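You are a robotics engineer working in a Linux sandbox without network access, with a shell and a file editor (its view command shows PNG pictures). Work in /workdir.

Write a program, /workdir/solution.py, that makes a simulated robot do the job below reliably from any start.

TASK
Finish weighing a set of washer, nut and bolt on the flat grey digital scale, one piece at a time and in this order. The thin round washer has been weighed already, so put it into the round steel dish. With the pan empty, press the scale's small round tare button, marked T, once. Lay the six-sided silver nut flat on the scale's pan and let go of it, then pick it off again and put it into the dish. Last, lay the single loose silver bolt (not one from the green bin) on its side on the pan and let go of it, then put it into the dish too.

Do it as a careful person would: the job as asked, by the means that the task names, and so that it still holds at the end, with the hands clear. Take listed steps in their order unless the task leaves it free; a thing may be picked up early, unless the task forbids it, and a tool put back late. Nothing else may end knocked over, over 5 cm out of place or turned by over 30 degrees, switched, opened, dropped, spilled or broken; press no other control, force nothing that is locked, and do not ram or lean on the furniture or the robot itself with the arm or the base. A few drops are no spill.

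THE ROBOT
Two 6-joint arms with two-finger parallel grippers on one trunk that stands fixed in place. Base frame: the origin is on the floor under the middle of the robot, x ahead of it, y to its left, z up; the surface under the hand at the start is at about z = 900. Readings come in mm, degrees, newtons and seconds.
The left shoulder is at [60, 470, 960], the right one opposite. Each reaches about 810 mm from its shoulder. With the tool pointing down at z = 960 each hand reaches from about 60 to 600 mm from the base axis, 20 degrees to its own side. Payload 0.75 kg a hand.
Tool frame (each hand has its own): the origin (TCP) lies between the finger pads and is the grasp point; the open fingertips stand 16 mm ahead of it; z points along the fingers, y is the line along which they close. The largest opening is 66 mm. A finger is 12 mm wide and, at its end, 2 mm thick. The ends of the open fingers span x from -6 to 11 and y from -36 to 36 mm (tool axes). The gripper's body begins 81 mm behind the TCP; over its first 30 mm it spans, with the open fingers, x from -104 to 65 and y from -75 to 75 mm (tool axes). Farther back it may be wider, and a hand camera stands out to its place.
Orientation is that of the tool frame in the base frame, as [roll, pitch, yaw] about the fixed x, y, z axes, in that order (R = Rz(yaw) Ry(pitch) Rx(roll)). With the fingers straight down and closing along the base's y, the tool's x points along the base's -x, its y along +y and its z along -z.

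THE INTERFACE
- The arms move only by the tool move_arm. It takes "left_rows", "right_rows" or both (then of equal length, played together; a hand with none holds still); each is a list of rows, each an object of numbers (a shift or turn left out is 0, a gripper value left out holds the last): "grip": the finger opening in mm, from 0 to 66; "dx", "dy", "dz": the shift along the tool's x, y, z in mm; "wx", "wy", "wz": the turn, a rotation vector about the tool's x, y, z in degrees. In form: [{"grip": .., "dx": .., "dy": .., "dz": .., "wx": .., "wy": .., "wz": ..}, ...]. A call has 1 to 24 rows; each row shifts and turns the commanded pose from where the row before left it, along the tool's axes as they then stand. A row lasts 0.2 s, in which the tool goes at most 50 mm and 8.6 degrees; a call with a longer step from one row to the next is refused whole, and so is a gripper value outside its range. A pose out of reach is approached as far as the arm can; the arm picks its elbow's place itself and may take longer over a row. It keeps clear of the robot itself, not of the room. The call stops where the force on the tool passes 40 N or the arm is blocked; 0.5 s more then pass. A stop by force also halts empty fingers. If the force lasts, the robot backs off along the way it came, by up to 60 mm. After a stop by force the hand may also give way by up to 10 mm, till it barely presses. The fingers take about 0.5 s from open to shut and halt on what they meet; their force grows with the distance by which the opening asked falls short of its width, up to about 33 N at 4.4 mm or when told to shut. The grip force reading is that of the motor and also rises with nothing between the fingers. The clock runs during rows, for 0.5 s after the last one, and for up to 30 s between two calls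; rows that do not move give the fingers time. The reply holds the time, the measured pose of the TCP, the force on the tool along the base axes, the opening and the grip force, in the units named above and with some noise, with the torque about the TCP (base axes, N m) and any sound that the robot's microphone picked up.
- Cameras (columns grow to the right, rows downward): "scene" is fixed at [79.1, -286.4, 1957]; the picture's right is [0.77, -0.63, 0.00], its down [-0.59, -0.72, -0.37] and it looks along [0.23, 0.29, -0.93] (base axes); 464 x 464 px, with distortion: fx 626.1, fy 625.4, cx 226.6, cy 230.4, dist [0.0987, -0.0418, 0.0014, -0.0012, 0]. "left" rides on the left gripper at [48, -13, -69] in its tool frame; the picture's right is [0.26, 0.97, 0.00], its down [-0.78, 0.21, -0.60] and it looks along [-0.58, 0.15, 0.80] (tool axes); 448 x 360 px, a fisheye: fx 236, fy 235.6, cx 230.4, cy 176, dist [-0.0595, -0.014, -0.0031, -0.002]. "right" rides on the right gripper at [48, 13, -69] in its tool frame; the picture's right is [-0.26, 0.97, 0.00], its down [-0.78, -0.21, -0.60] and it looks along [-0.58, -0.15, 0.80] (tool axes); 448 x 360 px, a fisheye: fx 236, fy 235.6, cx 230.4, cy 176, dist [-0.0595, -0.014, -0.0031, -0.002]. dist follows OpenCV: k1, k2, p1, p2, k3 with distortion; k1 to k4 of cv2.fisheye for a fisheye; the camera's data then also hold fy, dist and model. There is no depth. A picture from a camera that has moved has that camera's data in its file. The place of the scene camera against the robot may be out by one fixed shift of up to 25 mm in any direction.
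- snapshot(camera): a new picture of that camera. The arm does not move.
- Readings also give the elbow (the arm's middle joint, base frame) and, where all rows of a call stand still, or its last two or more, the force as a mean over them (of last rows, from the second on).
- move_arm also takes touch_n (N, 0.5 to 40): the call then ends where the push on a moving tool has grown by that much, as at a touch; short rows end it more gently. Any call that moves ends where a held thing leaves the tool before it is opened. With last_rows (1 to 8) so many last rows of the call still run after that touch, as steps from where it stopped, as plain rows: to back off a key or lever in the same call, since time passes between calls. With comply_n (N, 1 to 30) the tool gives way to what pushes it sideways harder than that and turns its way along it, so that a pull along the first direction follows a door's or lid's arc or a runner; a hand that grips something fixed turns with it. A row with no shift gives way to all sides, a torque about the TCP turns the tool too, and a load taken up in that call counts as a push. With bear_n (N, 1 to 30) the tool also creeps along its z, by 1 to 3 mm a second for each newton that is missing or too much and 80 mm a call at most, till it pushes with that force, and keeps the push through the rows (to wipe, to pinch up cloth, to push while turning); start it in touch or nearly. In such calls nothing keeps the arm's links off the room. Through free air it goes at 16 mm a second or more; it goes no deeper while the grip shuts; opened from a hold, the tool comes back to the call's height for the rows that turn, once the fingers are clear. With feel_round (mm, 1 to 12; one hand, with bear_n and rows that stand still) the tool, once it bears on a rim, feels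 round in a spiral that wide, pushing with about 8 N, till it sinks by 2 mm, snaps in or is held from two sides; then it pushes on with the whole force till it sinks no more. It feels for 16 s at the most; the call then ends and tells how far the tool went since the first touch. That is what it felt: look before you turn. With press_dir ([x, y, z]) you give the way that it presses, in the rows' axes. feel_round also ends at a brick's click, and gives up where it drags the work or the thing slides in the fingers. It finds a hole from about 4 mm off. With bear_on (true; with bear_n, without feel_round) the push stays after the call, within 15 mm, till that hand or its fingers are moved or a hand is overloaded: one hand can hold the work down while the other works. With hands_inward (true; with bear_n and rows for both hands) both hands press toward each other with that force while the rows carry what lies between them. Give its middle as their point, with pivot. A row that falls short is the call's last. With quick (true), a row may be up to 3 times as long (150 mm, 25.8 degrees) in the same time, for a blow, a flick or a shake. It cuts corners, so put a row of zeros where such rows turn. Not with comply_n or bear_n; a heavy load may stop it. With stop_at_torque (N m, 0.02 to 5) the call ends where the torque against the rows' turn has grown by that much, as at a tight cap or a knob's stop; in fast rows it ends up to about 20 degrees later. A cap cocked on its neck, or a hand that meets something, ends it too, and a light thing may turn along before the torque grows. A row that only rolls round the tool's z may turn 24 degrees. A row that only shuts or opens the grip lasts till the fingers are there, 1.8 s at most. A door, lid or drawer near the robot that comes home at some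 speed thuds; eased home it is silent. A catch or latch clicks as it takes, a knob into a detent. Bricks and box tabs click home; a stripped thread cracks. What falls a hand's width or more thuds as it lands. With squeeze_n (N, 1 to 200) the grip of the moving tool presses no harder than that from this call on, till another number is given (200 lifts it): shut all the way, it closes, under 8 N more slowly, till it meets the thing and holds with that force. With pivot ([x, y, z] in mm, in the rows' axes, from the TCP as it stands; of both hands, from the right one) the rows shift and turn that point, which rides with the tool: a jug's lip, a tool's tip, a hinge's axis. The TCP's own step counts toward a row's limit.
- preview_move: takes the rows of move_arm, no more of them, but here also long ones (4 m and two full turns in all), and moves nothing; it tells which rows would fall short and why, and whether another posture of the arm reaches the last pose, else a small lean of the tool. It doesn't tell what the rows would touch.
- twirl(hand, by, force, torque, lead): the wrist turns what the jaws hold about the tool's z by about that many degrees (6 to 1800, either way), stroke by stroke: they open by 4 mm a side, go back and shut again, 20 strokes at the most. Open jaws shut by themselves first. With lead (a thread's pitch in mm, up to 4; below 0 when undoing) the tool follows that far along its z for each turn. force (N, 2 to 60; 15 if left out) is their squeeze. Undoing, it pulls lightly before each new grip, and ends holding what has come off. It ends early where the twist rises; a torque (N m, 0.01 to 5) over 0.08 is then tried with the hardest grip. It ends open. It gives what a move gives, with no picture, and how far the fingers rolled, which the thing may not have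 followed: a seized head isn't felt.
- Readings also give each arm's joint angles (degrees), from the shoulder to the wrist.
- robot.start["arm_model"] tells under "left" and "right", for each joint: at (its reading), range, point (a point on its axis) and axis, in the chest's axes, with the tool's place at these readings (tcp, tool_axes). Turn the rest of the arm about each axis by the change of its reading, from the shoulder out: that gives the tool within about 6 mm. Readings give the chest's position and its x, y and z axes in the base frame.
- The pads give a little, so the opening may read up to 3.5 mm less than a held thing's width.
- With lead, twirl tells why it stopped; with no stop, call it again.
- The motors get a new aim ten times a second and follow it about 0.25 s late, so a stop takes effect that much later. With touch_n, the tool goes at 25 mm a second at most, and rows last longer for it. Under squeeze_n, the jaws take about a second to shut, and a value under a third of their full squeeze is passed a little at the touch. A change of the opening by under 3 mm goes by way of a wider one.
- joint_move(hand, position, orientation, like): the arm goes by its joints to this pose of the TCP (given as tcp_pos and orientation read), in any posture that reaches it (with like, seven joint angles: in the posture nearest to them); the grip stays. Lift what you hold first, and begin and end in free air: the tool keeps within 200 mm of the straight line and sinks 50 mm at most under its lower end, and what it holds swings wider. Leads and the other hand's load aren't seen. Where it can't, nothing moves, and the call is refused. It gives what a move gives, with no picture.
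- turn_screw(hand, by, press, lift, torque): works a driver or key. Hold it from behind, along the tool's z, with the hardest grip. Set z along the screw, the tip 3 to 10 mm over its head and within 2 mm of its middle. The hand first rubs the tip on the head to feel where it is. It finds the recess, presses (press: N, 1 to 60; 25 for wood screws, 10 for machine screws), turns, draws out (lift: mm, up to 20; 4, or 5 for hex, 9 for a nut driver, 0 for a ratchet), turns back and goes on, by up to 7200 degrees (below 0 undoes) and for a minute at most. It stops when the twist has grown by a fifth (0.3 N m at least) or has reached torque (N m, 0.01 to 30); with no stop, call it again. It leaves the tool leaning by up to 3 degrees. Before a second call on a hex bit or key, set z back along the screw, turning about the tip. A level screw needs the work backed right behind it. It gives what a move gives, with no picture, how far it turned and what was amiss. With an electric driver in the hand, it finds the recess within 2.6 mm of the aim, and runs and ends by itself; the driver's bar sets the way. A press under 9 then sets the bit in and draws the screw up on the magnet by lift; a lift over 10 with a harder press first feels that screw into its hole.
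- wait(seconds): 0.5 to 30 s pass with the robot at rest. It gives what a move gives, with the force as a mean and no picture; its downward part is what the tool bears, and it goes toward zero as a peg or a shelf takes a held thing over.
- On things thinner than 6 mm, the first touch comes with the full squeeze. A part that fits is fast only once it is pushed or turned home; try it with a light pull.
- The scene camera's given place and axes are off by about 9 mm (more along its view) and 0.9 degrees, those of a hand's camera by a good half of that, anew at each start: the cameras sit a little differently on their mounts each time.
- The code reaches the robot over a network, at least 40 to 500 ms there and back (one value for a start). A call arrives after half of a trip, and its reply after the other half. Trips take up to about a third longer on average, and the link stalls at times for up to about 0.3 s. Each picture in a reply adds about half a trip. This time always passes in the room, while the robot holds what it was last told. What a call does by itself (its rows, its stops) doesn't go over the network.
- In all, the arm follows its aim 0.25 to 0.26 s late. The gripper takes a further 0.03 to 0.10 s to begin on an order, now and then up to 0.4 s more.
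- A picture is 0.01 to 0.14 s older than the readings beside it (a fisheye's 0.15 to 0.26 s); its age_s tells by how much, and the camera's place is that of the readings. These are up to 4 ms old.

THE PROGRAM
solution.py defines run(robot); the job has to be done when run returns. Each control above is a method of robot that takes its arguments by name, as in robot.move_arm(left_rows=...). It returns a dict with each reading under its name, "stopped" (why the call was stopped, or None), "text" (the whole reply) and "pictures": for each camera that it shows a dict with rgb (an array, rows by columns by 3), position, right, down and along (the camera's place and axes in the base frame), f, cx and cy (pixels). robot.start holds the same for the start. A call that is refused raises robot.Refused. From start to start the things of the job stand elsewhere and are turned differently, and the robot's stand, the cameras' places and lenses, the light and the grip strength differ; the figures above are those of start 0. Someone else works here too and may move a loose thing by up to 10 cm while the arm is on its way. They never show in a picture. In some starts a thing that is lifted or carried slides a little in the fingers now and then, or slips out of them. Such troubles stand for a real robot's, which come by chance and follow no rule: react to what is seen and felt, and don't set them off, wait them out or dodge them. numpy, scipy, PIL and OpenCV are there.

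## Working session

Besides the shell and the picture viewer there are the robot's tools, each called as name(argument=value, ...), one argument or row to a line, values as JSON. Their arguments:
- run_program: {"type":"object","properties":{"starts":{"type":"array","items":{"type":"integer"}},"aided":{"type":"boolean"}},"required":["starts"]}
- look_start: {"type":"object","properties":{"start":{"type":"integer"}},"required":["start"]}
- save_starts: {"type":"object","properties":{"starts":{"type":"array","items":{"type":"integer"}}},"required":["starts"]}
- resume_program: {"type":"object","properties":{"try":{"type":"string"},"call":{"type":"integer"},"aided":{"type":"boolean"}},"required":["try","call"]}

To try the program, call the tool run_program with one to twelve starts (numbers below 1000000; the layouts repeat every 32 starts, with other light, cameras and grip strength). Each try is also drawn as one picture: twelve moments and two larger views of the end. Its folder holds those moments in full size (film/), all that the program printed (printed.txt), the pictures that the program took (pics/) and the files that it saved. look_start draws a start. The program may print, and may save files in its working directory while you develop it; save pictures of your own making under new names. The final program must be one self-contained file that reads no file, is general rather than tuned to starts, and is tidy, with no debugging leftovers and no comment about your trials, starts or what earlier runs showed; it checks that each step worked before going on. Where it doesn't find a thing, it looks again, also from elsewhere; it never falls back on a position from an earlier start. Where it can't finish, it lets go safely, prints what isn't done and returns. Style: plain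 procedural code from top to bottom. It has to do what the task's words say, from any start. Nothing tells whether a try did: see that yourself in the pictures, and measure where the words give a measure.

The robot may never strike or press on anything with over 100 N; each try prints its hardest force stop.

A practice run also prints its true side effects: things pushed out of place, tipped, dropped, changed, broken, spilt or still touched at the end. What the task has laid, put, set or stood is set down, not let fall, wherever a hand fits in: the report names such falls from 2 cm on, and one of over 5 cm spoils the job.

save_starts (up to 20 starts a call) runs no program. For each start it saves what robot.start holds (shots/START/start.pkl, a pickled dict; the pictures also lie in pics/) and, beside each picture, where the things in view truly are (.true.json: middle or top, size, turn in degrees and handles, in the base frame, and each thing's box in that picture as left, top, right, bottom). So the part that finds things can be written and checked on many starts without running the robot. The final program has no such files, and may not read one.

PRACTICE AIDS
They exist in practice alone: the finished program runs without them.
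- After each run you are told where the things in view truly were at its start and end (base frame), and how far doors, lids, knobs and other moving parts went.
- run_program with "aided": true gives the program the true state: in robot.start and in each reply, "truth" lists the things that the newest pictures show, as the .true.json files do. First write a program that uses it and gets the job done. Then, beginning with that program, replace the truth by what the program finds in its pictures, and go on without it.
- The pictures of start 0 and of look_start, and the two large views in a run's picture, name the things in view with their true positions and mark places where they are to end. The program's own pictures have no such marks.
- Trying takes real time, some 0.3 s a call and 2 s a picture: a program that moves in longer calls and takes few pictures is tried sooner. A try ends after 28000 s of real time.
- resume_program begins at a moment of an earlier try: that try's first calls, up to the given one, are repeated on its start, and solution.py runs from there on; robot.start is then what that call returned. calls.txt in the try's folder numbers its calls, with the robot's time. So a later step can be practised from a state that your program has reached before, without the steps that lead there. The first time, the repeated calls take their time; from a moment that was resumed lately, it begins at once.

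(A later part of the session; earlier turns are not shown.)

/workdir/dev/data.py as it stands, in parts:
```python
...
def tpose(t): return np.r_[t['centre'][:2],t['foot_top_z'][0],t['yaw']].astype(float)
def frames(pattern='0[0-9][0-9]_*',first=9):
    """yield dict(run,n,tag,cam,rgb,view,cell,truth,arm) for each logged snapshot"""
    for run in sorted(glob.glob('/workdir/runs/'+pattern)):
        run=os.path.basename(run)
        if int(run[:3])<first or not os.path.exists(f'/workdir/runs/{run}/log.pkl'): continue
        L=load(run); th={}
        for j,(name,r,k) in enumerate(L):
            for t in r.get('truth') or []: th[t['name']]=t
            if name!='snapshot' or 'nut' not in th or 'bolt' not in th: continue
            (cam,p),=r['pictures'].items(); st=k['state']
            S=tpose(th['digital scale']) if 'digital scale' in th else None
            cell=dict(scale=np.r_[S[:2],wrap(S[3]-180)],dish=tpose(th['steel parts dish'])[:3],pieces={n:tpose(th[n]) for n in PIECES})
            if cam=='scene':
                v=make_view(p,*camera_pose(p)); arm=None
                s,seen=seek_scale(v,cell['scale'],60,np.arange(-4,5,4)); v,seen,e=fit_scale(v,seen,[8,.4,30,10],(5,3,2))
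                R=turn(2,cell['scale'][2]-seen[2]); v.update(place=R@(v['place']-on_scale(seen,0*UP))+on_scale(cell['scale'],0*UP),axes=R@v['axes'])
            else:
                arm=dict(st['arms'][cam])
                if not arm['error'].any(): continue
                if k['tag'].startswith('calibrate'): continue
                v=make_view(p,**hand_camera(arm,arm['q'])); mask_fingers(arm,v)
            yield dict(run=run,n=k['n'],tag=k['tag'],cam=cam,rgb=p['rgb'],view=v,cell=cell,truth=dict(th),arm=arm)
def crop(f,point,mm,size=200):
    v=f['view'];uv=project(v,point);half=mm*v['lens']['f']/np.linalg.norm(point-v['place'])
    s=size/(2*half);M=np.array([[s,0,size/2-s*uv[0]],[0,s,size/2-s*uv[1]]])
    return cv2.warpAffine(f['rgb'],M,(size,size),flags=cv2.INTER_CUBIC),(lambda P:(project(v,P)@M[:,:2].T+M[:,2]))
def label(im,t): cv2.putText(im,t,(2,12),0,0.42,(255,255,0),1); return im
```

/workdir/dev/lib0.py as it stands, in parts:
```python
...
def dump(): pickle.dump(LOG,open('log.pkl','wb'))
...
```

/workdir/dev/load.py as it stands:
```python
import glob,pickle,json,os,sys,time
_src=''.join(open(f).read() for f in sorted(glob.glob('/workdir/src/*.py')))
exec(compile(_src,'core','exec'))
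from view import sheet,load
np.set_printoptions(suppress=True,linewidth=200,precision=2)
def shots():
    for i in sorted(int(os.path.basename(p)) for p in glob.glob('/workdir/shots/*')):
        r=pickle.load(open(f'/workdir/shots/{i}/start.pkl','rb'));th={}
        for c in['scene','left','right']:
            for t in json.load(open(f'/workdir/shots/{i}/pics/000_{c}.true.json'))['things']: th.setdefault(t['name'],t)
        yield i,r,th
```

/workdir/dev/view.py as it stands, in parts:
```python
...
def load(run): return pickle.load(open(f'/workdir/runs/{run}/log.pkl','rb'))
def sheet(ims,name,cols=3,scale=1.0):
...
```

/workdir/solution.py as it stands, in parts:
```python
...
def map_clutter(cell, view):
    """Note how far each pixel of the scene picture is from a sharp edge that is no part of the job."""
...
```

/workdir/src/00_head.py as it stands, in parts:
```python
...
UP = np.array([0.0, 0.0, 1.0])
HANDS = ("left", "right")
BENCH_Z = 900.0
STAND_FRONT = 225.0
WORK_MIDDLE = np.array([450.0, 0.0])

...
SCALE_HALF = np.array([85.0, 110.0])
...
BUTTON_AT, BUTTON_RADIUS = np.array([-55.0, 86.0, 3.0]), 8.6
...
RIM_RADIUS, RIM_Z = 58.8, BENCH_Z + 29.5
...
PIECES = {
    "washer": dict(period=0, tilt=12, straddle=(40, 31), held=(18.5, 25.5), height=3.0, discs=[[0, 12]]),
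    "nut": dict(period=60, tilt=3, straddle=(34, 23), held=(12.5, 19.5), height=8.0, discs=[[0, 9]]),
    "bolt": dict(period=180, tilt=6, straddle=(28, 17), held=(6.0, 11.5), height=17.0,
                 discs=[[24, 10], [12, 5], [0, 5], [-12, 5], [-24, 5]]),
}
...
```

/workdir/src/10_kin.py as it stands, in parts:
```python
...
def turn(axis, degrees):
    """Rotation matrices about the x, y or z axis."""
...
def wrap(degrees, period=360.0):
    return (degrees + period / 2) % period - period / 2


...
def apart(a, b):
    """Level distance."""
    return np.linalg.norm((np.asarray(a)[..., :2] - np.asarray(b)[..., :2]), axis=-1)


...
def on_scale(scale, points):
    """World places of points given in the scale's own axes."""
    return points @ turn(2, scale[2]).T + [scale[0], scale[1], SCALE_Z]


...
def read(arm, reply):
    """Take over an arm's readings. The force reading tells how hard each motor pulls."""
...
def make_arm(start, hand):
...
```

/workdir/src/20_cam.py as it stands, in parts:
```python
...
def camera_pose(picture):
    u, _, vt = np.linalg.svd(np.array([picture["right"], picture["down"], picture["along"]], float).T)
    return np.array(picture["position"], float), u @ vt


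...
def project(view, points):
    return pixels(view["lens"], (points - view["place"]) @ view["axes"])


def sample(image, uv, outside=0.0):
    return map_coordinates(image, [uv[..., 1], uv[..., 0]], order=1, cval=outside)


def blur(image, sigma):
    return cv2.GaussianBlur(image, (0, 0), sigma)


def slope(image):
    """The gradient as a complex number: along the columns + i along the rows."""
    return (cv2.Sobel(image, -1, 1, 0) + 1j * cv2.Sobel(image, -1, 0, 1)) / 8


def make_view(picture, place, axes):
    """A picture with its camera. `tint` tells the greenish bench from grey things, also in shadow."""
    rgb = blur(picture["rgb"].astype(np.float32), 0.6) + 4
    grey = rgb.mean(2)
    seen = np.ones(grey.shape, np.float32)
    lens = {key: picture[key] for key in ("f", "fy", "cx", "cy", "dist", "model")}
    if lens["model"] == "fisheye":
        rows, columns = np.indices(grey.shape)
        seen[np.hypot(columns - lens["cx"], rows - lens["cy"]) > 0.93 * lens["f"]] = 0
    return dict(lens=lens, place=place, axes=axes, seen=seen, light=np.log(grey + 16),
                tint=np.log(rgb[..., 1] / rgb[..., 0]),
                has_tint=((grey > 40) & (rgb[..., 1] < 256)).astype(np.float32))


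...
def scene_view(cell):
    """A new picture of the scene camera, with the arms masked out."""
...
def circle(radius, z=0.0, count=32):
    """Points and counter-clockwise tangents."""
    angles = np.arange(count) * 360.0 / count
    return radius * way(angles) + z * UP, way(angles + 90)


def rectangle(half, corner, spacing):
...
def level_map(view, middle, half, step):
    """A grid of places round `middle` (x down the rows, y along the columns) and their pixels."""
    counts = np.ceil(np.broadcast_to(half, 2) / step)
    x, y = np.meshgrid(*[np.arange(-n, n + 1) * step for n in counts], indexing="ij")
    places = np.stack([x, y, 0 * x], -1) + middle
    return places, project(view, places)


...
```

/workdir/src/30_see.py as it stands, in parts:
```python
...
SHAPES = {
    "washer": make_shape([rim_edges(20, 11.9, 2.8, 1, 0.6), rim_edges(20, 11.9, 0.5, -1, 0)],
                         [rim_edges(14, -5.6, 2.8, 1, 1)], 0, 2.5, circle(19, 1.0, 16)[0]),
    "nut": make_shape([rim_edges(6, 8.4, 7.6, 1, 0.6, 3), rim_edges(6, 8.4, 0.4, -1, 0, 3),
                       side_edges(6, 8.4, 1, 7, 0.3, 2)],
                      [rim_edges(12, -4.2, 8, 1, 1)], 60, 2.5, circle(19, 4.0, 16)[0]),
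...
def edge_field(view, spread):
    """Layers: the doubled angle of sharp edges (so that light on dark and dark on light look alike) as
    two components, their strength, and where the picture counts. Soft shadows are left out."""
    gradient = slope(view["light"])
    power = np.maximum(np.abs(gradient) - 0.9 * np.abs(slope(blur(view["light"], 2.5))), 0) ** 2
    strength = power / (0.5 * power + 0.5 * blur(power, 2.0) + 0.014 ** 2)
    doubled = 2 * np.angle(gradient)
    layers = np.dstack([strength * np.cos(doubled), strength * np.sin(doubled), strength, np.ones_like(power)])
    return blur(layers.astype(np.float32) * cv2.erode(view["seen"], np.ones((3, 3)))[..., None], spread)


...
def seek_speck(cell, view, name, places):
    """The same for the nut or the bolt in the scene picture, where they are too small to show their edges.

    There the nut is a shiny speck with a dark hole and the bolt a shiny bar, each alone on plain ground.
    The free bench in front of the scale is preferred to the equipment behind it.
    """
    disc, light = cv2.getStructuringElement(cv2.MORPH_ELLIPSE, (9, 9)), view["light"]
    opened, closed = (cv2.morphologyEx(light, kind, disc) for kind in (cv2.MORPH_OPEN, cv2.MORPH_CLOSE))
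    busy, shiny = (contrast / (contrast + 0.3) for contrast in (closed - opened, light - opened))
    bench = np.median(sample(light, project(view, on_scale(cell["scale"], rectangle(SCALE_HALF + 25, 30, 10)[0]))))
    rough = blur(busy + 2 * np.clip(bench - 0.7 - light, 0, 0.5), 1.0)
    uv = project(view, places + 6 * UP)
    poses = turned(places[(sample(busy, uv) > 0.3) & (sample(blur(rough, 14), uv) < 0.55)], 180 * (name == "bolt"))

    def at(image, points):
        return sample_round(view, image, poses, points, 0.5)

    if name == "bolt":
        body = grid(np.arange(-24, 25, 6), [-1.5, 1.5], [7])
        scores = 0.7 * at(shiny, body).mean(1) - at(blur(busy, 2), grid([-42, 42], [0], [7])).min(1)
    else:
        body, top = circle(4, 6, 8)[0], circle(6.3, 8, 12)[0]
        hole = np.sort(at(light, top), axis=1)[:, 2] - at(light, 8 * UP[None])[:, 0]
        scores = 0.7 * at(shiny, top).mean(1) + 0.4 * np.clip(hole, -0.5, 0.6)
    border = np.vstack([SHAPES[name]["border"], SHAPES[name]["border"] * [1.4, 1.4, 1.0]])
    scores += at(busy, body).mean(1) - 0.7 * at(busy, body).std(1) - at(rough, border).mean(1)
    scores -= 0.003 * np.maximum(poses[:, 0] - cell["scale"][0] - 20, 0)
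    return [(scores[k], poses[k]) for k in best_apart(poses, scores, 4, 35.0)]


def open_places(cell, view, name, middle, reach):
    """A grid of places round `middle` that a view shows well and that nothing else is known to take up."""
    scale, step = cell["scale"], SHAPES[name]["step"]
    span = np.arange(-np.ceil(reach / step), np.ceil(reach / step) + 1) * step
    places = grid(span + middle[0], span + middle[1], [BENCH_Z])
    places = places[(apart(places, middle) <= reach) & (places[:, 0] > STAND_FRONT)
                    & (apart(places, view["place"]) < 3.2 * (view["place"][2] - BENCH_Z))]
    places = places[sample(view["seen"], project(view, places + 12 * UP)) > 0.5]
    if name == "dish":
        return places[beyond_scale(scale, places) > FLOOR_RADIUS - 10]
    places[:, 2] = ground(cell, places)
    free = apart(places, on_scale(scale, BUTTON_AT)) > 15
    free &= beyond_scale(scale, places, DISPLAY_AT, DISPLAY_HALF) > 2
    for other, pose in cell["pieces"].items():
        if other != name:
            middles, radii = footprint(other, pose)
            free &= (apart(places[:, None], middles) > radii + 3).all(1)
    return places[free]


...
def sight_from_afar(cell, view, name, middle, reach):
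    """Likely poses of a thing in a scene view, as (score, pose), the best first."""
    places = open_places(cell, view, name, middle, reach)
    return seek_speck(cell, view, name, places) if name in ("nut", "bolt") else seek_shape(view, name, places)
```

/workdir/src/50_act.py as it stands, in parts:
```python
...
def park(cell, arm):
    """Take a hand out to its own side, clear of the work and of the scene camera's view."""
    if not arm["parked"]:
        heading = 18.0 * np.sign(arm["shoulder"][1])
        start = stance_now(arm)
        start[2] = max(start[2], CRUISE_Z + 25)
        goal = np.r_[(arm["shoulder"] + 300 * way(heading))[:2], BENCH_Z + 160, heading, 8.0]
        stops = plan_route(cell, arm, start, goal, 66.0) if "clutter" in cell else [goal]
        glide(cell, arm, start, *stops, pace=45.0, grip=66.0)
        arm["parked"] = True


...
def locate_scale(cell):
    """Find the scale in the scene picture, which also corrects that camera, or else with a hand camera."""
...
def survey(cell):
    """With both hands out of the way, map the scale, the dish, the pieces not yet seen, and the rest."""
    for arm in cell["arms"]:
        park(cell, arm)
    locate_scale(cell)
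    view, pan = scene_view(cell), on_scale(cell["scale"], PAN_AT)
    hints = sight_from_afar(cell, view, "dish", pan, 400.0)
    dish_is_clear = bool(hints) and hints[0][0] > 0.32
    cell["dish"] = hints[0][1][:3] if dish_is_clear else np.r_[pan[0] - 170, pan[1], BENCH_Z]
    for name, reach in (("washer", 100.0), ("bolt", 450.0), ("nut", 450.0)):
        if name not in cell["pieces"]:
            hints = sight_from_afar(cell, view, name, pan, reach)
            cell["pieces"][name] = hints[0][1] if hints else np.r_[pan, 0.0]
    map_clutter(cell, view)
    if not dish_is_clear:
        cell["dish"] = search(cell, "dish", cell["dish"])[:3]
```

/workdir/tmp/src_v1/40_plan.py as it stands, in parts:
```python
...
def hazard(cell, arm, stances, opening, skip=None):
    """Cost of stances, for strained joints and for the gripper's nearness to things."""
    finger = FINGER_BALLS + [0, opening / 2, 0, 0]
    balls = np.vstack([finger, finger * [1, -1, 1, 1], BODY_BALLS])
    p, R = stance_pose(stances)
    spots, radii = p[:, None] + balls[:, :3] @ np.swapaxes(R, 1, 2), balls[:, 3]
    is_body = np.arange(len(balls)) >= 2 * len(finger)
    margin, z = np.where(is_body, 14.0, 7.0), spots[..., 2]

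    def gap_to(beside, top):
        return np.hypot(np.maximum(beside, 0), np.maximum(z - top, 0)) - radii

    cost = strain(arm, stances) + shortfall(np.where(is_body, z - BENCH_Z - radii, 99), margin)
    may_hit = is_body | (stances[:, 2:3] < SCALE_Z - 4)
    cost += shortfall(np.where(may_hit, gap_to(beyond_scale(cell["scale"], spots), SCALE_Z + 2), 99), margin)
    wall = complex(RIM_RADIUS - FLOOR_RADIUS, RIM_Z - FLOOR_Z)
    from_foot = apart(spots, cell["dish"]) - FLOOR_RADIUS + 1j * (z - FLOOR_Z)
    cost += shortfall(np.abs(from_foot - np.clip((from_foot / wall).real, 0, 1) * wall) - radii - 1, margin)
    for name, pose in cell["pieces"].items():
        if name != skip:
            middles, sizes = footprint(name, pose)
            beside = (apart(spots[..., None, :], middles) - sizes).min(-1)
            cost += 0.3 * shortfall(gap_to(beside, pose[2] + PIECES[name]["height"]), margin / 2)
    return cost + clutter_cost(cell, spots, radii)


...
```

```bash
cd /workdir; cat > dev/fr.py <<'EOF'
# fr.py run n1,n2,... [scale] : frames with finds drawn
from data import *
run=sys.argv[1];ns=[int(x) for x in sys.argv[2].split(',')];sc=float(sys.argv[3]) if len(sys.argv)>3 else 1.0
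ims=[]
for name,r,k in load(run):
    if name=='snapshot' and k['n'] in ns:
        (cam,p),=r['pictures'].items();im=cv2.resize(p['rgb'],None,fx=sc,fy=sc,interpolation=cv2.INTER_CUBIC)
        for n,near,res,hits,c in k.get('finds',[]):
            v=dict(c,lens={x:p[x] for x in ("f","fy","cx","cy","dist","model")})
            P=lambda X:tuple(np.round((project(v,X)+.5)*sc-.5).astype(int))
            cv2.drawMarker(im,P(near[:3]),(255,255,0),cv2.MARKER_CROSS,8)
            for s,q in (hits[-1] if hits else []):
                cv2.putText(im,'%.2f'%s,P(q[:3]+[0,0,22]),0,0.35,(255,0,255),1);cv2.circle(im,P(q[:3]),2,(255,0,255))
            if res is not None:
                for X in res[:3]+SHAPES[n]['edges'][:,:3]@turn(2,res[3]).T: cv2.circle(im,P(X),0,(255,0,0),-1)
        ims.append(label(im,'%d %s'%(k['n'],k['tag'])))
sheet(ims,'a',int(sys.argv[4]) if len(sys.argv)>4 else 3)
EOF
grep -v look runs/011_start0/notes.txt | cut -c1-170; cd dev; python3 fr.py 011_start0 65,76,83,85,87,91
```

```text
   7.5 locate_scale [460.7, 0.9, 0.1]
   7.5 sight_from_afar dish [(0.64, [282.0, -45.0, 900.0, 0.0]), (0.13, [269.0, 332.0, 900.0, 0.0])]
   7.5 sight_from_afar washer [(0.95, [452.0, -64.0, 918.0, 0.0]), (0.05, [471.0, -98.0, 918.0, 0.0])]
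   7.5 sight_from_afar bolt [(0.61, [258.0, 158.0, 900.0, 75.0]), (0.51, [226.0, 347.0, 900.0, 105.0])]
   7.5 sight_from_afar nut [(0.88, [571.0, -320.0, 900.0, 0.0]), (0.85, [406.0, -162.0, 900.0, 0.0])]
   7.5 plan_transfer washer dish right [451.8, -63.6, 918.0, 15.0, 40.0] 40
  27.8 calibrate right [1.1, -0.6, 0.6, -1.2, -1.1, -1.4, -15.6, 0.9, -0.2] 4
  35.0 find washer #13 in home_in washer d 0.9 [[0.62]]
  37.7 find washer #15 in home_in washer d 1.4 [[0.51]]
  44.3 pick_up washer held 22.1
  48.8 find dish #20 in approach_dish d 1.4 [[0.72]]
  60.1 find dish #27 in move_piece washer dish d 0.9 [[0.56]]
  60.1 find washer #27 in move_piece washer dish d 0.9 [[0.36], [0.36, 0.05]]
  60.1 move_piece washer dish done
  60.1 plan_press left [405.7, 86.9, 921.0, 285.0, 15.0]
  79.5 calibrate left [2.0, 0.5, -0.6, -4.2, -1.2, 1.8, -30.5, 1.1, 0.2] 4
  91.4 SOUND 40 click
  93.6 plan_transfer nut pan right [570.8, -319.6, 900.0, 60.0, 15.0] 34
 107.8 find nut #46 in home_in nut d 10.0 [[0.46]]
 107.8 pick_up nut again
 107.8 plan_transfer nut pan right [571.8, -309.6, 900.0, 96.0, 5.0] 23
 111.4 find nut #48 in home_in nut d 3.9 [[0.49]]
 115.5 find nut #51 in home_in nut d 2.6 [[0.53]]
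 117.9 find nut #53 in home_in nut d 1.9 [[0.52]]
 117.9 pick_up nut again
 117.9 plan_transfer nut pan right [568.4, -308.3, 900.0, 79.5, 20.0] 34
 122.8 find nut #55 in home_in nut d 1.4 [[0.51]]
 125.6 find nut #57 in home_in nut d 6.0 [[0.5]]
 125.6 pick_up nut again
 125.6 plan_transfer nut pan right [570.0, -301.7, 900.0, 74.6, 30.0] 34
 130.6 find nut #59 in home_in nut d 4.7 [[0.41], [0.41, 0.34]]
 136.0 find nut #62 in home_in nut d 9.0 [[0.47]]
 136.0 pick_up nut again
 136.0 plan_transfer nut pan right [577.5, -299.4, 900.0, 330.0, 25.0] 34
 144.5 find nut #65 in home_in nut d 20.2 [[0.31, -0.0], [0.48, 0.38]]
 144.5 pick_up nut again
 144.5 plan_transfer nut pan right [570.8, -280.4, 900.0, 0.0, 45.0] 34
 150.1 find nut #67 in home_in nut d 9.3 [[0.28], [0.28, 0.27]]
 150.1 pick_up nut again
 150.1 plan_transfer nut pan right [580.0, -279.4, 900.0, 339.8, 45.0] 34
 155.8 find nut #69 in home_in nut d 6.7 [[0.29], [0.29, 0.25]]
 155.8 pick_up nut again
 155.8 plan_transfer nut pan right [576.5, -285.2, 900.0, 22.9, 40.0] 34
 161.9 find nut #71 in home_in nut d 13.7 [[0.56]]
 166.2 find nut #74 in home_in nut d 15.4 [[0.37], [0.37]]
 166.2 pick_up nut again
 166.2 plan_transfer nut pan right [592.9, -277.4, 900.0, 72.0, 45.0] 23
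 172.5 find nut #76 in home_in nut d 34.5 [[0.03, -0.03], [0.47, 0.42]]
 172.5 pick_up nut again
 172.5 plan_transfer nut pan right [570.8, -303.9, 900.0, 70.1, 20.0] 34
 177.8 find nut #78 in home_in nut d 5.8 [[0.5]]
 180.6 find nut #80 in home_in nut d 5.7 [[0.35], [0.35, 0.16]]
 180.6 pick_up nut again
 180.6 plan_transfer nut pan right [573.0, -304.3, 900.0, 337.9, 45.0] 34
 189.5 find nut #83 in home_in nut NONE [[0.15], [0.27, 0.23]]
 196.1 find nut #85 in search nut NONE [[0.14], [0.18, 0.14]]
 201.4 find nut #87 in search nut NONE [[0.06], [0.13, 0.12]]
 209.0 sight_from_afar nut [(0.79, [226.0, 383.0, 900.0, 0.0]), (0.78, [571.0, -279.0, 900.0, 0.0])]
 213.9 find nut #91 in search nut NONE [[0.1], [0.14, 0.13]]
 219.3 find nut #93 in search nut NONE [[0.09], [0.19, 0.13]]
 226.3 find nut #95 in search nut d 1.7 [[0.35], [0.35, 0.15]]
 226.3 search nut [404.2, -160.8, 900.0, 21.0]
 226.3 pick_up nut again
 226.3 plan_transfer nut pan right [404.2, -160.8, 900.0, 21.0, 40.0] 34
 230.5 find nut #97 in home_in nut d 1.5 [[0.31], [0.31, 0.08]]
 234.9 find nut #99 in home_in nut d 1.0 [[0.41], [0.41, 0.04]]
 242.3 pick_up nut held 15.6
 257.6 find nut #110 in move_piece nut pan d 2.1 [[0.42]]
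 257.6 move_piece nut pan done
 257.6 plan_transfer nut dish right [443.0, -17.3, 918.0, 28.5, 40.0] 34
 259.9 find nut #112 in home_in nut d 0.0 [[0.38], [0.38, 0.09]]
 264.2 find nut #114 in home_in nut d 0.8 [[0.38], [0.38, 0.1]]
 271.5 pick_up nut held 15.4
 275.8 find dish #119 in approach_dish d 1.0 [[0.58]]
 289.1 find dish #126 in move_piece nut dish d 2.2 [[0.45]]
 289.1 find nut #126 in move_piece nut dish d 2.4 [[0.31], [0.31, 0.08]]
 289.1 move_piece nut dish done
 289.1 plan_transfer bolt pan right [257.8, 157.9, 900.0, 75.0, 30.0] 28
 294.2 find bolt #128 in home_in bolt d 7.7 [[0.3], [0.3, 0.21]]
 301.9 find bolt #132 in home_in bolt d 3.0 [[0.62]]
 309.0 pick_up bolt held 8.4
 325.4 find bolt #143 in move_piece bolt pan d 1.5 [[0.49]]
 325.4 move_piece bolt pan done
 325.4 plan_transfer bolt dish right [424.6, -17.9, 918.0, 419.0, 30.0] 28
 327.7 find bolt #145 in home_in bolt d 0.8 [[0.49]]
 330.7 find bolt #147 in home_in bolt d 0.8 [[0.48]]
 337.6 pick_up bolt held 8.5
 341.6 find dish #152 in approach_dish d 2.2 [[0.93]]
 352.3 find dish #159 in move_piece bolt dish d 0.8 [[0.78]]
 352.3 find bolt #159 in move_piece bolt dish d 1.1 [[0.29], [0.29]]
 352.3 move_piece bolt dish done
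```

View /workdir/tmp/a.png

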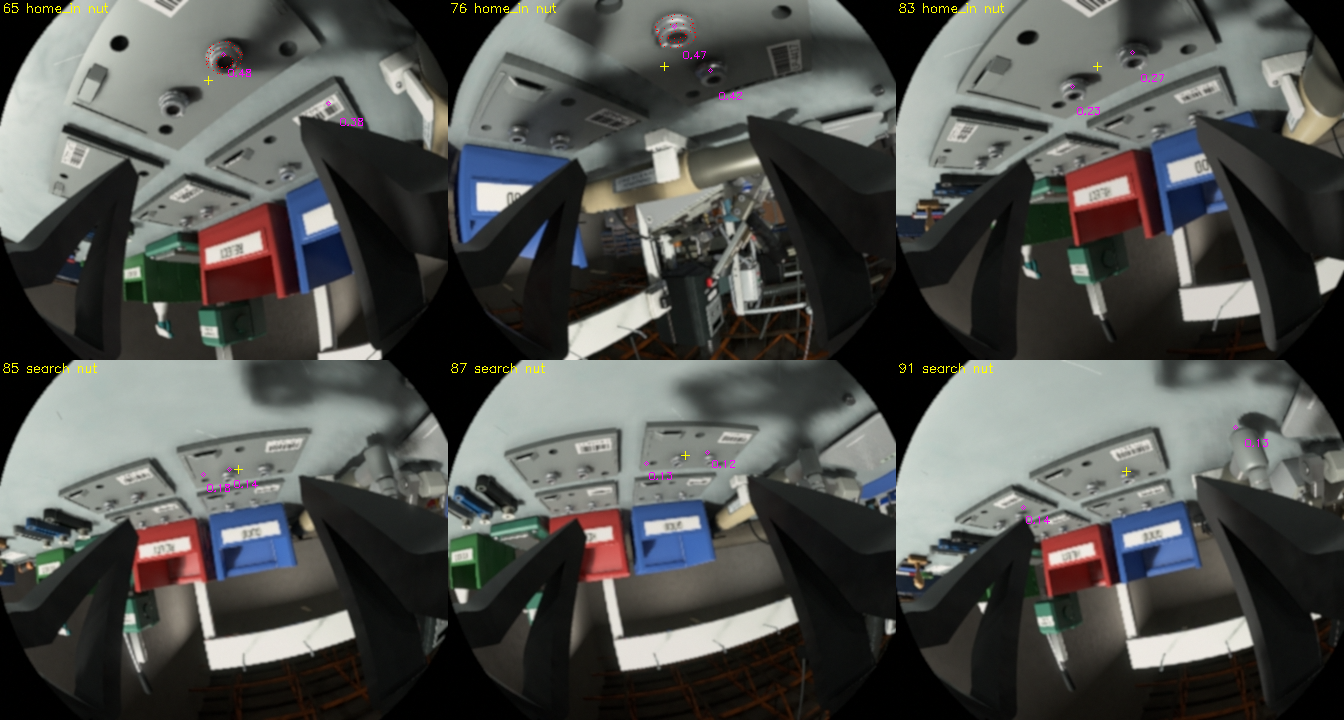

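```bash
cd /workdir/dev; cat > sc.py <<'EOF'
from data import *
class Fake:
    def __init__(s,p): s.p=p
    def snapshot(s,camera): return dict(pictures={camera:s.p})
def scenes():
    J=[]
    for run in sorted(glob.glob('/workdir/runs/0*')):
        run=os.path.basename(run)
        if int(run[:3])<9 or not os.path.exists(f'/workdir/runs/{run}/log.pkl'): continue
        L=load(run); no=int(run.split('start')[1].split('_')[0])
        th={}
        for i in range(no%32,128,32):
            if os.path.exists(f'/workdir/shots/{i}'):
                for c in['scene','left','right']:
                    for t in json.load(open(f'/workdir/shots/{i}/pics/000_{c}.true.json'))['things']: th.setdefault(t['name'],t)
        if any(n not in th for n in PIECES): continue
        for name,r,k in L:
            if name=='snapshot' and k['tag'] in('survey','locate_scale') and 'scene' in r['pictures']:
                J.append(('%dp'%no,dict(prev,arm_model=L[0][1]['arm_model'],pictures=dict(L[0][1]['pictures'],**r['pictures'])),th));break
            prev=r
    J=list({j[0]:j for j in J}.values())
    return J+[(str(i),r,th) for i,r,th in shots() if all(n in th for n in PIECES)]
def prep(job):
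    tag,st,th=job;p=st['pictures']['scene']
    cell=dict(robot=Fake(p),arms=[make_arm(st,h) for h in HANDS],pieces={},overhead=camera_pose(p))
    locate_scale(cell);v=scene_view(cell);seen=cell['scale']
    S=tpose(th['digital scale']);S=np.r_[S[:2],wrap(S[3]-180)]
    def tw(n):
        q=tpose(th[n]);return np.r_[on_scale(seen,(q[:3]-on_scale(S,0*UP))@turn(2,S[2]))[:2],q[2],q[3]]
    cell['dish']=tw('steel parts dish')[:3];cell.pop('robot')
    return dict(tag=tag,cell=cell,view=v,rgb=p['rgb'],true={n:tw(n) for n in PIECES})
if __name__=='__main__':
    import multiprocessing as mp
    cv2.setNumThreads(1)
    with mp.Pool(2) as P: R=P.map(prep,scenes(),1)
    pickle.dump(R,open('/workdir/tmp/S.pkl','wb'));print(len(R))
EOF
OMP_NUM_THREADS=1 python3 sc.py; cat > t20.py <<'EOF'
from data import *
F=pickle.load(open('/workdir/tmp/S.pkl','rb'))
def disc(r): return cv2.getStructuringElement(cv2.MORPH_ELLIPSE,(2*int(r)+1,)*2)
def equip(cell,view):
    size=np.linalg.norm(on_scale(cell['scale'],0*UP)-view['place'])/view['lens']['f']
    sharp=((np.abs(slope(view['light']))-0.9*np.abs(slope(blur(view['light'],2.5)))>0.02)&(view['seen']>0)).astype(np.uint8)
    for outline in [on_scale(cell["scale"], rectangle(SCALE_HALF + 22, 30, 10)[0]), cell["dish"] + circle(RIM_RADIUS + 25)[0]]:
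        cv2.fillConvexPoly(sharp, cv2.convexHull(np.round(project(view, outline)).astype(np.int32)), 0)
    _, labels, stats, _ = cv2.connectedComponentsWithStats(sharp)
    sharp[stats[labels, cv2.CC_STAT_AREA] < 12] = 0
    m=cv2.morphologyEx(cv2.morphologyEx(sharp,cv2.MORPH_CLOSE,disc(22/size)),cv2.MORPH_OPEN,disc(30/size))
    return sharp,m
ims=[];bad=[]
for f in F:
    s,m=equip(f['cell'],f['view'])
    hit=[n for n in('nut','bolt') if sample(m.astype(float),project(f['view'],f['true'][n][None,:3]))[0]>0]
    if hit: bad.append((f['tag'],hit))
    im=f['rgb'].copy();im[m>0]=im[m>0]*[1,.6,.6];im[s>0]=im[s>0]*.5+[0,0,127]
    if f['tag'].endswith('p') or hit: ims.append(label(im,f['tag']))
print(bad);sheet(ims[:20],'a',5,0.65)
EOF
python3 t20.py
```

```text
68
[('32p', ['bolt']), ('32', ['bolt']), ('64', ['bolt'])]
```

View /workdir/tmp/a.png

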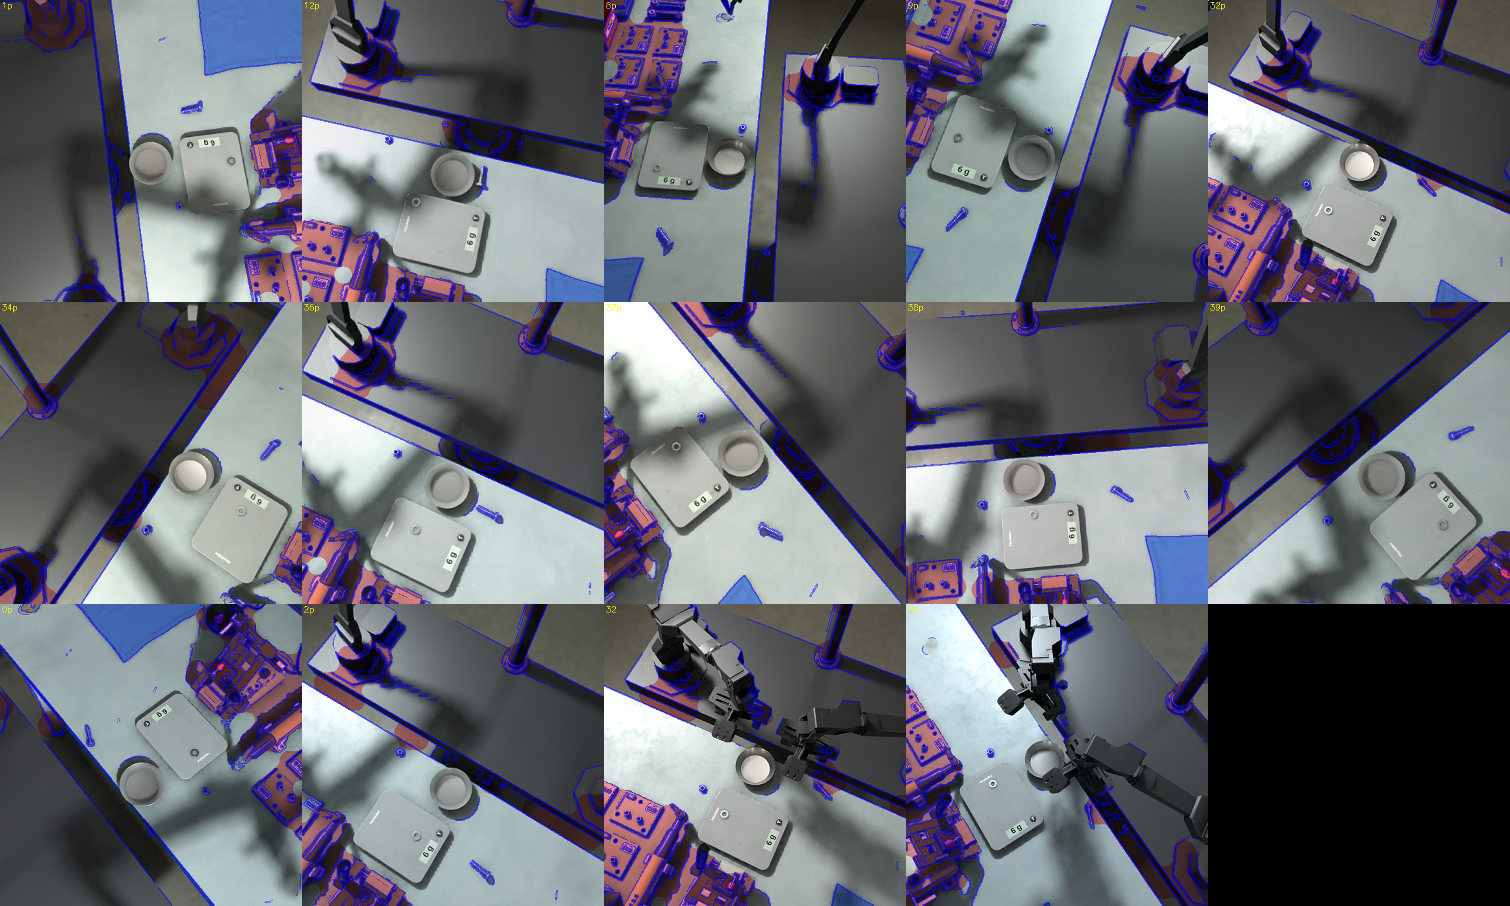

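```bash
cd /workdir; cat > src/35_clutter.py <<'EOF'


# ---------------------------------------------------------------- the rest of the bench

def bench_level(cell, view, layer):
    """What a layer of the scene view reads on the bench round the scale."""
    return np.median(sample(view[layer], project(view, on_scale(cell["scale"], rectangle(SCALE_HALF + 25, 30, 10)[0]))))


def bench_front(cell, view):
    """The x of the bench's front edge, where the scene view takes on the bench's tint or its glare."""
    alike = np.where(view["has_tint"], blur(view["tint"], 1.0) > bench_level(cell, view, "tint") - 0.04,
                     view["light"] > 5.0)
    places, uv = level_map(view, np.r_[cell["scale"][0] - 220, cell["scale"][1], BENCH_Z], (110, 360), 3.0)
    votes = sample((0.5 - alike) * view["seen"], uv).sum(1)
    return places[np.cumsum(votes).argmax(), 0, 0]


def map_equipment(cell, view):
    """Note where the scene view shows other equipment: broad patches of sharp edges and what hangs on them."""
    size = np.linalg.norm(on_scale(cell["scale"], 0 * UP) - view["place"]) / view["lens"]["f"]
    sharp = ((sharpness(view) > 0.02) * view["seen"]).astype(np.uint8)
    for outline in (on_scale(cell["scale"], rectangle(SCALE_HALF + 18, 30, 10)[0]),
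                    cell["dish"] + circle(RIM_RADIUS + 25)[0]):
        cv2.fillConvexPoly(sharp, cv2.convexHull(np.round(project(view, outline)).astype(np.int32)), 0)
    _, labels, stats, _ = cv2.connectedComponentsWithStats(sharp)
    sharp[stats[labels, cv2.CC_STAT_AREA] < 12] = 0
    joined = cv2.morphologyEx(sharp, cv2.MORPH_CLOSE, brush(22 / size))
    broad = cv2.morphologyEx(joined, cv2.MORPH_OPEN, brush(30 / size))
    labels = cv2.connectedComponents(joined)[1]
    free = ~np.isin(labels, labels[broad > 0]) | (sharp == 0)
    cell["equipment"] = dict(view, depth=cv2.distanceTransform(broad, cv2.DIST_L2, 3) * size,
                             room=cv2.distanceTransform(free.astype(np.uint8), cv2.DIST_L2, 3))


def depth_in_equipment(cell, places):
    """How far bench places lie within other equipment. What is out of sight behind the scale counts as such."""
    view = cell["equipment"]
    depth = sample(view["depth"], project(view, places + 10 * UP), -1.0)
    return np.where(depth < 0, places[:, 0] - cell["scale"][0] - 50, depth)


def equipment_cost(cell, spots, radii):
    """Cost of balls that, seen from above, overlap other equipment or the unseen beyond the picture.

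    Heights are unknown, so the cost is mild; it counts from the scale's near edge on, as the work is in front.
    """
    view = cell["equipment"]
    uv, corner = project(view, spots), np.array(view["room"].shape[::-1]) - 1
    size = (spots - view["place"]) @ view["axes"][:, 2] / view["lens"]["f"]
    to_equipment = sample(view["room"], np.clip(uv, 0, corner)) * size - radii
    to_border = np.minimum(uv, corner - uv).min(-1) * size - radii
    cost = 3.0 * np.clip(1 - to_equipment / 20, 0, 2) ** 2 + 0.7 * np.clip(-to_border / 20, 0, 2) ** 2
    return (cost * np.clip((spots[..., 0] - cell["scale"][0]) / SCALE_HALF[0] + 0.8, 0, 1)).sum(-1)
EOF
python3 - <<'EOF'
def sub(p,*pairs):
    s=open(p).read()
    for a,b in pairs:
        assert a in s,(p,a); s=s.replace(a,b)
    open(p,'w').write(s)
sub('/workdir/src/20_cam.py',('def make_view(','''def sharpness(view):
    """The strength of edges in a view, less that of soft shadows."""
    return np.maximum(np.abs(slope(view["light"])) - 0.9 * np.abs(slope(blur(view["light"], 2.5))), 0)


def brush(radius):
    return cv2.getStructuringElement(cv2.MORPH_ELLIPSE, (2 * int(radius) + 1,) * 2)


def make_view('''))
sub('/workdir/src/30_see.py',('''    gradient = slope(view["light"])
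    power = np.maximum(np.abs(gradient) - 0.9 * np.abs(slope(blur(view["light"], 2.5))), 0) ** 2
''','''    power = sharpness(view) ** 2
'''),('np.angle(gradient)','np.angle(slope(view["light"]))'),(' Soft shadows are left out."""','"""'),
('''    disc, light = cv2.getStructuringElement(cv2.MORPH_ELLIPSE, (9, 9)), view["light"]
    opened, closed = (cv2.morphologyEx(light, kind, disc) for''','''    light = view["light"]
    opened, closed = (cv2.morphologyEx(light, kind, brush(4)) for'''),
('''    bench = np.median(sample(light, project(view, on_scale(cell["scale"], rectangle(SCALE_HALF + 25, 30, 10)[0]))))
    rough = blur(busy + 2 * np.clip(bench - 0.7 - light, 0, 0.5), 1.0)''','''    rough = blur(busy + 2 * np.clip(bench_level(cell, view, "light") - 0.7 - light, 0, 0.5), 1.0)'''),
('''    The free bench in front of the scale is preferred to the equipment behind it.
''',''),
('''    scores -= 0.003 * np.maximum(poses[:, 0] - cell["scale"][0] - 20, 0)
''','''    scores -= 0.02 * np.maximum(depth_in_equipment(cell, poses[:, :3]), 0) * (poses[:, 0] > cell["scale"][0] - 85)
    scores -= 0.002 * np.maximum(poses[:, 0] - cell["scale"][0], 0)
'''),
('(places[:, 0] > STAND_FRONT)','(places[:, 0] > cell["front"] + 6)'),
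('''    free = apart(places, on_scale(scale, BUTTON_AT)) > 15
''','''    free = (depth_in_equipment(cell, places) < 14) | (places[:, 0] < scale[0] - 85) | (places[:, 2] > BENCH_Z)
    free &= apart(places, on_scale(scale, BUTTON_AT)) > 15
'''))
sub('/workdir/src/00_head.py',('STAND_FRONT = 225.0\n',''))
sub('/workdir/src/40_plan.py',('clutter_cost','equipment_cost'))
sub('/workdir/src/50_act.py',('"clutter" in cell','"equipment" in cell'),('    map_clutter(cell, view)\n',''),
('''    hints = sight_from_afar(cell, view, "dish", pan, 400.0)
''','''    cell["front"] = bench_front(cell, view)
    hints = sight_from_afar(cell, view, "dish", pan, 400.0)
'''),('''    for name, reach in (("washer", 100.0)''','''    map_equipment(cell, view)
    for name, reach in (("washer", 100.0)'''))
EOF
cd dev; cat > t21.py <<'EOF'
import os; os.environ['OMP_NUM_THREADS']=os.environ['OPENBLAS_NUM_THREADS']='1'
from data import *
import multiprocessing as mp
cv2.setNumThreads(1)
F=pickle.load(open('/workdir/tmp/S.pkl','rb'))
def work(i):
    f=F[i];cell=dict(f['cell'],pieces=dict(washer=f['true']['washer']));v=f['view'];cell['front']=bench_front(cell,v);map_equipment(cell,v)
    scr=cell['scale'][:2]+np.array([[105,-280],[105,-320]]);out=[cell['front']-cell['scale'][0],depth_in_equipment(cell,np.c_[scr,[900,900]]).min()]
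    for n in('bolt','nut'):
        h=sight_from_afar(cell,v,n,cell['scale'],450);t=f['true'][n]
        hid=sample(v['seen'],project(v,t[None,:3]+circle(25)[0])).min()<1
        good=[x for x in h if apart(x[1],t)<18];bad=[x for x in h if apart(x[1],t)>=40];cell['pieces'][n]=t
        out.append((n,np.nan if hid else good[0][0] if good else 0,bad[0][0] if bad else 0,i,t,bad[0][1] if bad else t,depth_in_equipment(cell,t[None,:3])[0]))
    return out
with mp.Pool(2) as P: R=P.map(work,range(len(F)),1)
print('front',np.sort([r[0] for r in R])[[0,1,2,30,-3,-2,-1]],'screw depth',np.sort([r[1] for r in R])[:10]);ims=[]
for k in(2,3):
    X=[r[k] for r in R];T=sorted([x for x in X if x[1]==x[1]],key=lambda x:x[1]-x[2]);B=sorted(X,key=lambda x:-x[2])
    print(X[0][0],len(T),'margin',np.array([x[1]-x[2] for x in T[:10]]),'true',np.sort([x[1] for x in T])[:6],'false',np.array([x[2] for x in B[:8]]),'depth',np.sort([x[6] for x in X])[-3:])
    for x in T[:6]: ims+=[label(crop(F[x[3]],x[4][:3],55,115)[0],'T%.2f %s'%(x[1],F[x[3]]['tag'])),label(crop(F[x[3]],x[5][:3],55,115)[0],'F%.2f'%x[2])]
    for x in B[:12]: ims+=[label(crop(F[x[3]],x[5][:3],55,115)[0],'F%.2f %s'%(x[2],F[x[3]]['tag']))]
sheet(ims,'a',12)
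EOF
python3 t21.py
```

```text
front [-241. -241. -241. -232. -157. -145. -109.] screw depth [ 3.01  6.21  7.87  8.81  8.97  9.44  9.91 11.06 11.56 11.91]
bolt 55 margin [-0.1  -0.02  0.04  0.1   0.13  0.15  0.15  0.16  0.17  0.19] true [0.45 0.45 0.46 0.52 0.54 0.55] false [0.77 0.58 0.56 0.55 0.55 0.49 0.49 0.49] depth [ 9.45 10.59 12.35]
nut 40 margin [-0.33  0.12  0.25  0.26  0.26  0.28  0.28  0.3   0.32  0.35] true [0.72 0.87 0.91 0.91 0.91 0.93] false [1.05 0.8  0.75 0.74 0.73 0.72 0.71 0.71] depth [0. 0. 0.]
```

View /workdir/tmp/a.png

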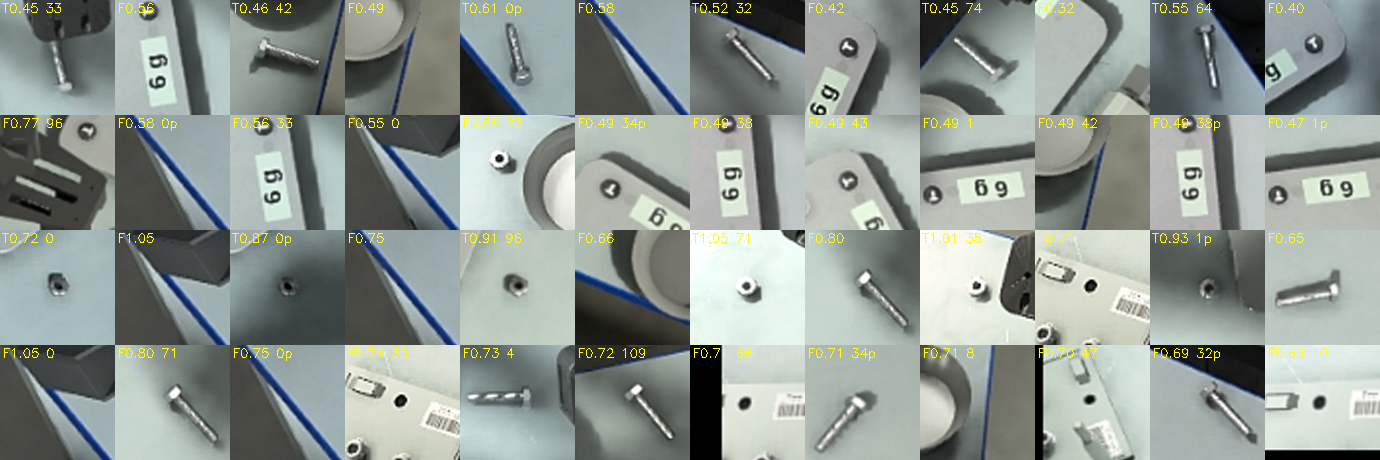

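```bash
cd /workdir/dev; cat > t22.py <<'EOF'
from data import *
F=pickle.load(open('/workdir/tmp/S.pkl','rb'));R=[]
for f in F:
    cell=dict(f['cell']);v=f['view'];fr=bench_front(cell,v);map_equipment(cell,v)
    scr=np.c_[cell['scale'][:2]+np.array([[105,-280],[105,-320]]),[900,900]];d=depth_in_equipment(cell,scr).min()
    im=f['rgb'].copy();m=cell['equipment']['depth']>0;im[m]=im[m]*[1,.6,.6];im[v['seen']==0]//=2
    cv2.polylines(im,[project(v,np.array([[fr,y,900] for y in range(-400,400,50)])).astype(np.int32)],False,(255,255,0))
    for u in project(v,scr+10*UP): cv2.circle(im,tuple(u.astype(int)),3,(0,255,0))
    R.append((fr-cell['scale'][0],d,label(im,'%s %.0f %.0f'%(f['tag'],fr-cell['scale'][0],d))))
print(np.sort([r[0] for r in R])[-12:])
sheet([r[2] for r in sorted(R,key=lambda r:-r[0])[:4]+sorted(R,key=lambda r:r[1])[:8]],'a',4,0.8)
EOF
python3 t22.py
```

```text
[-232. -232. -232. -232. -232. -229. -229. -229. -160. -157. -145. -109.]
```

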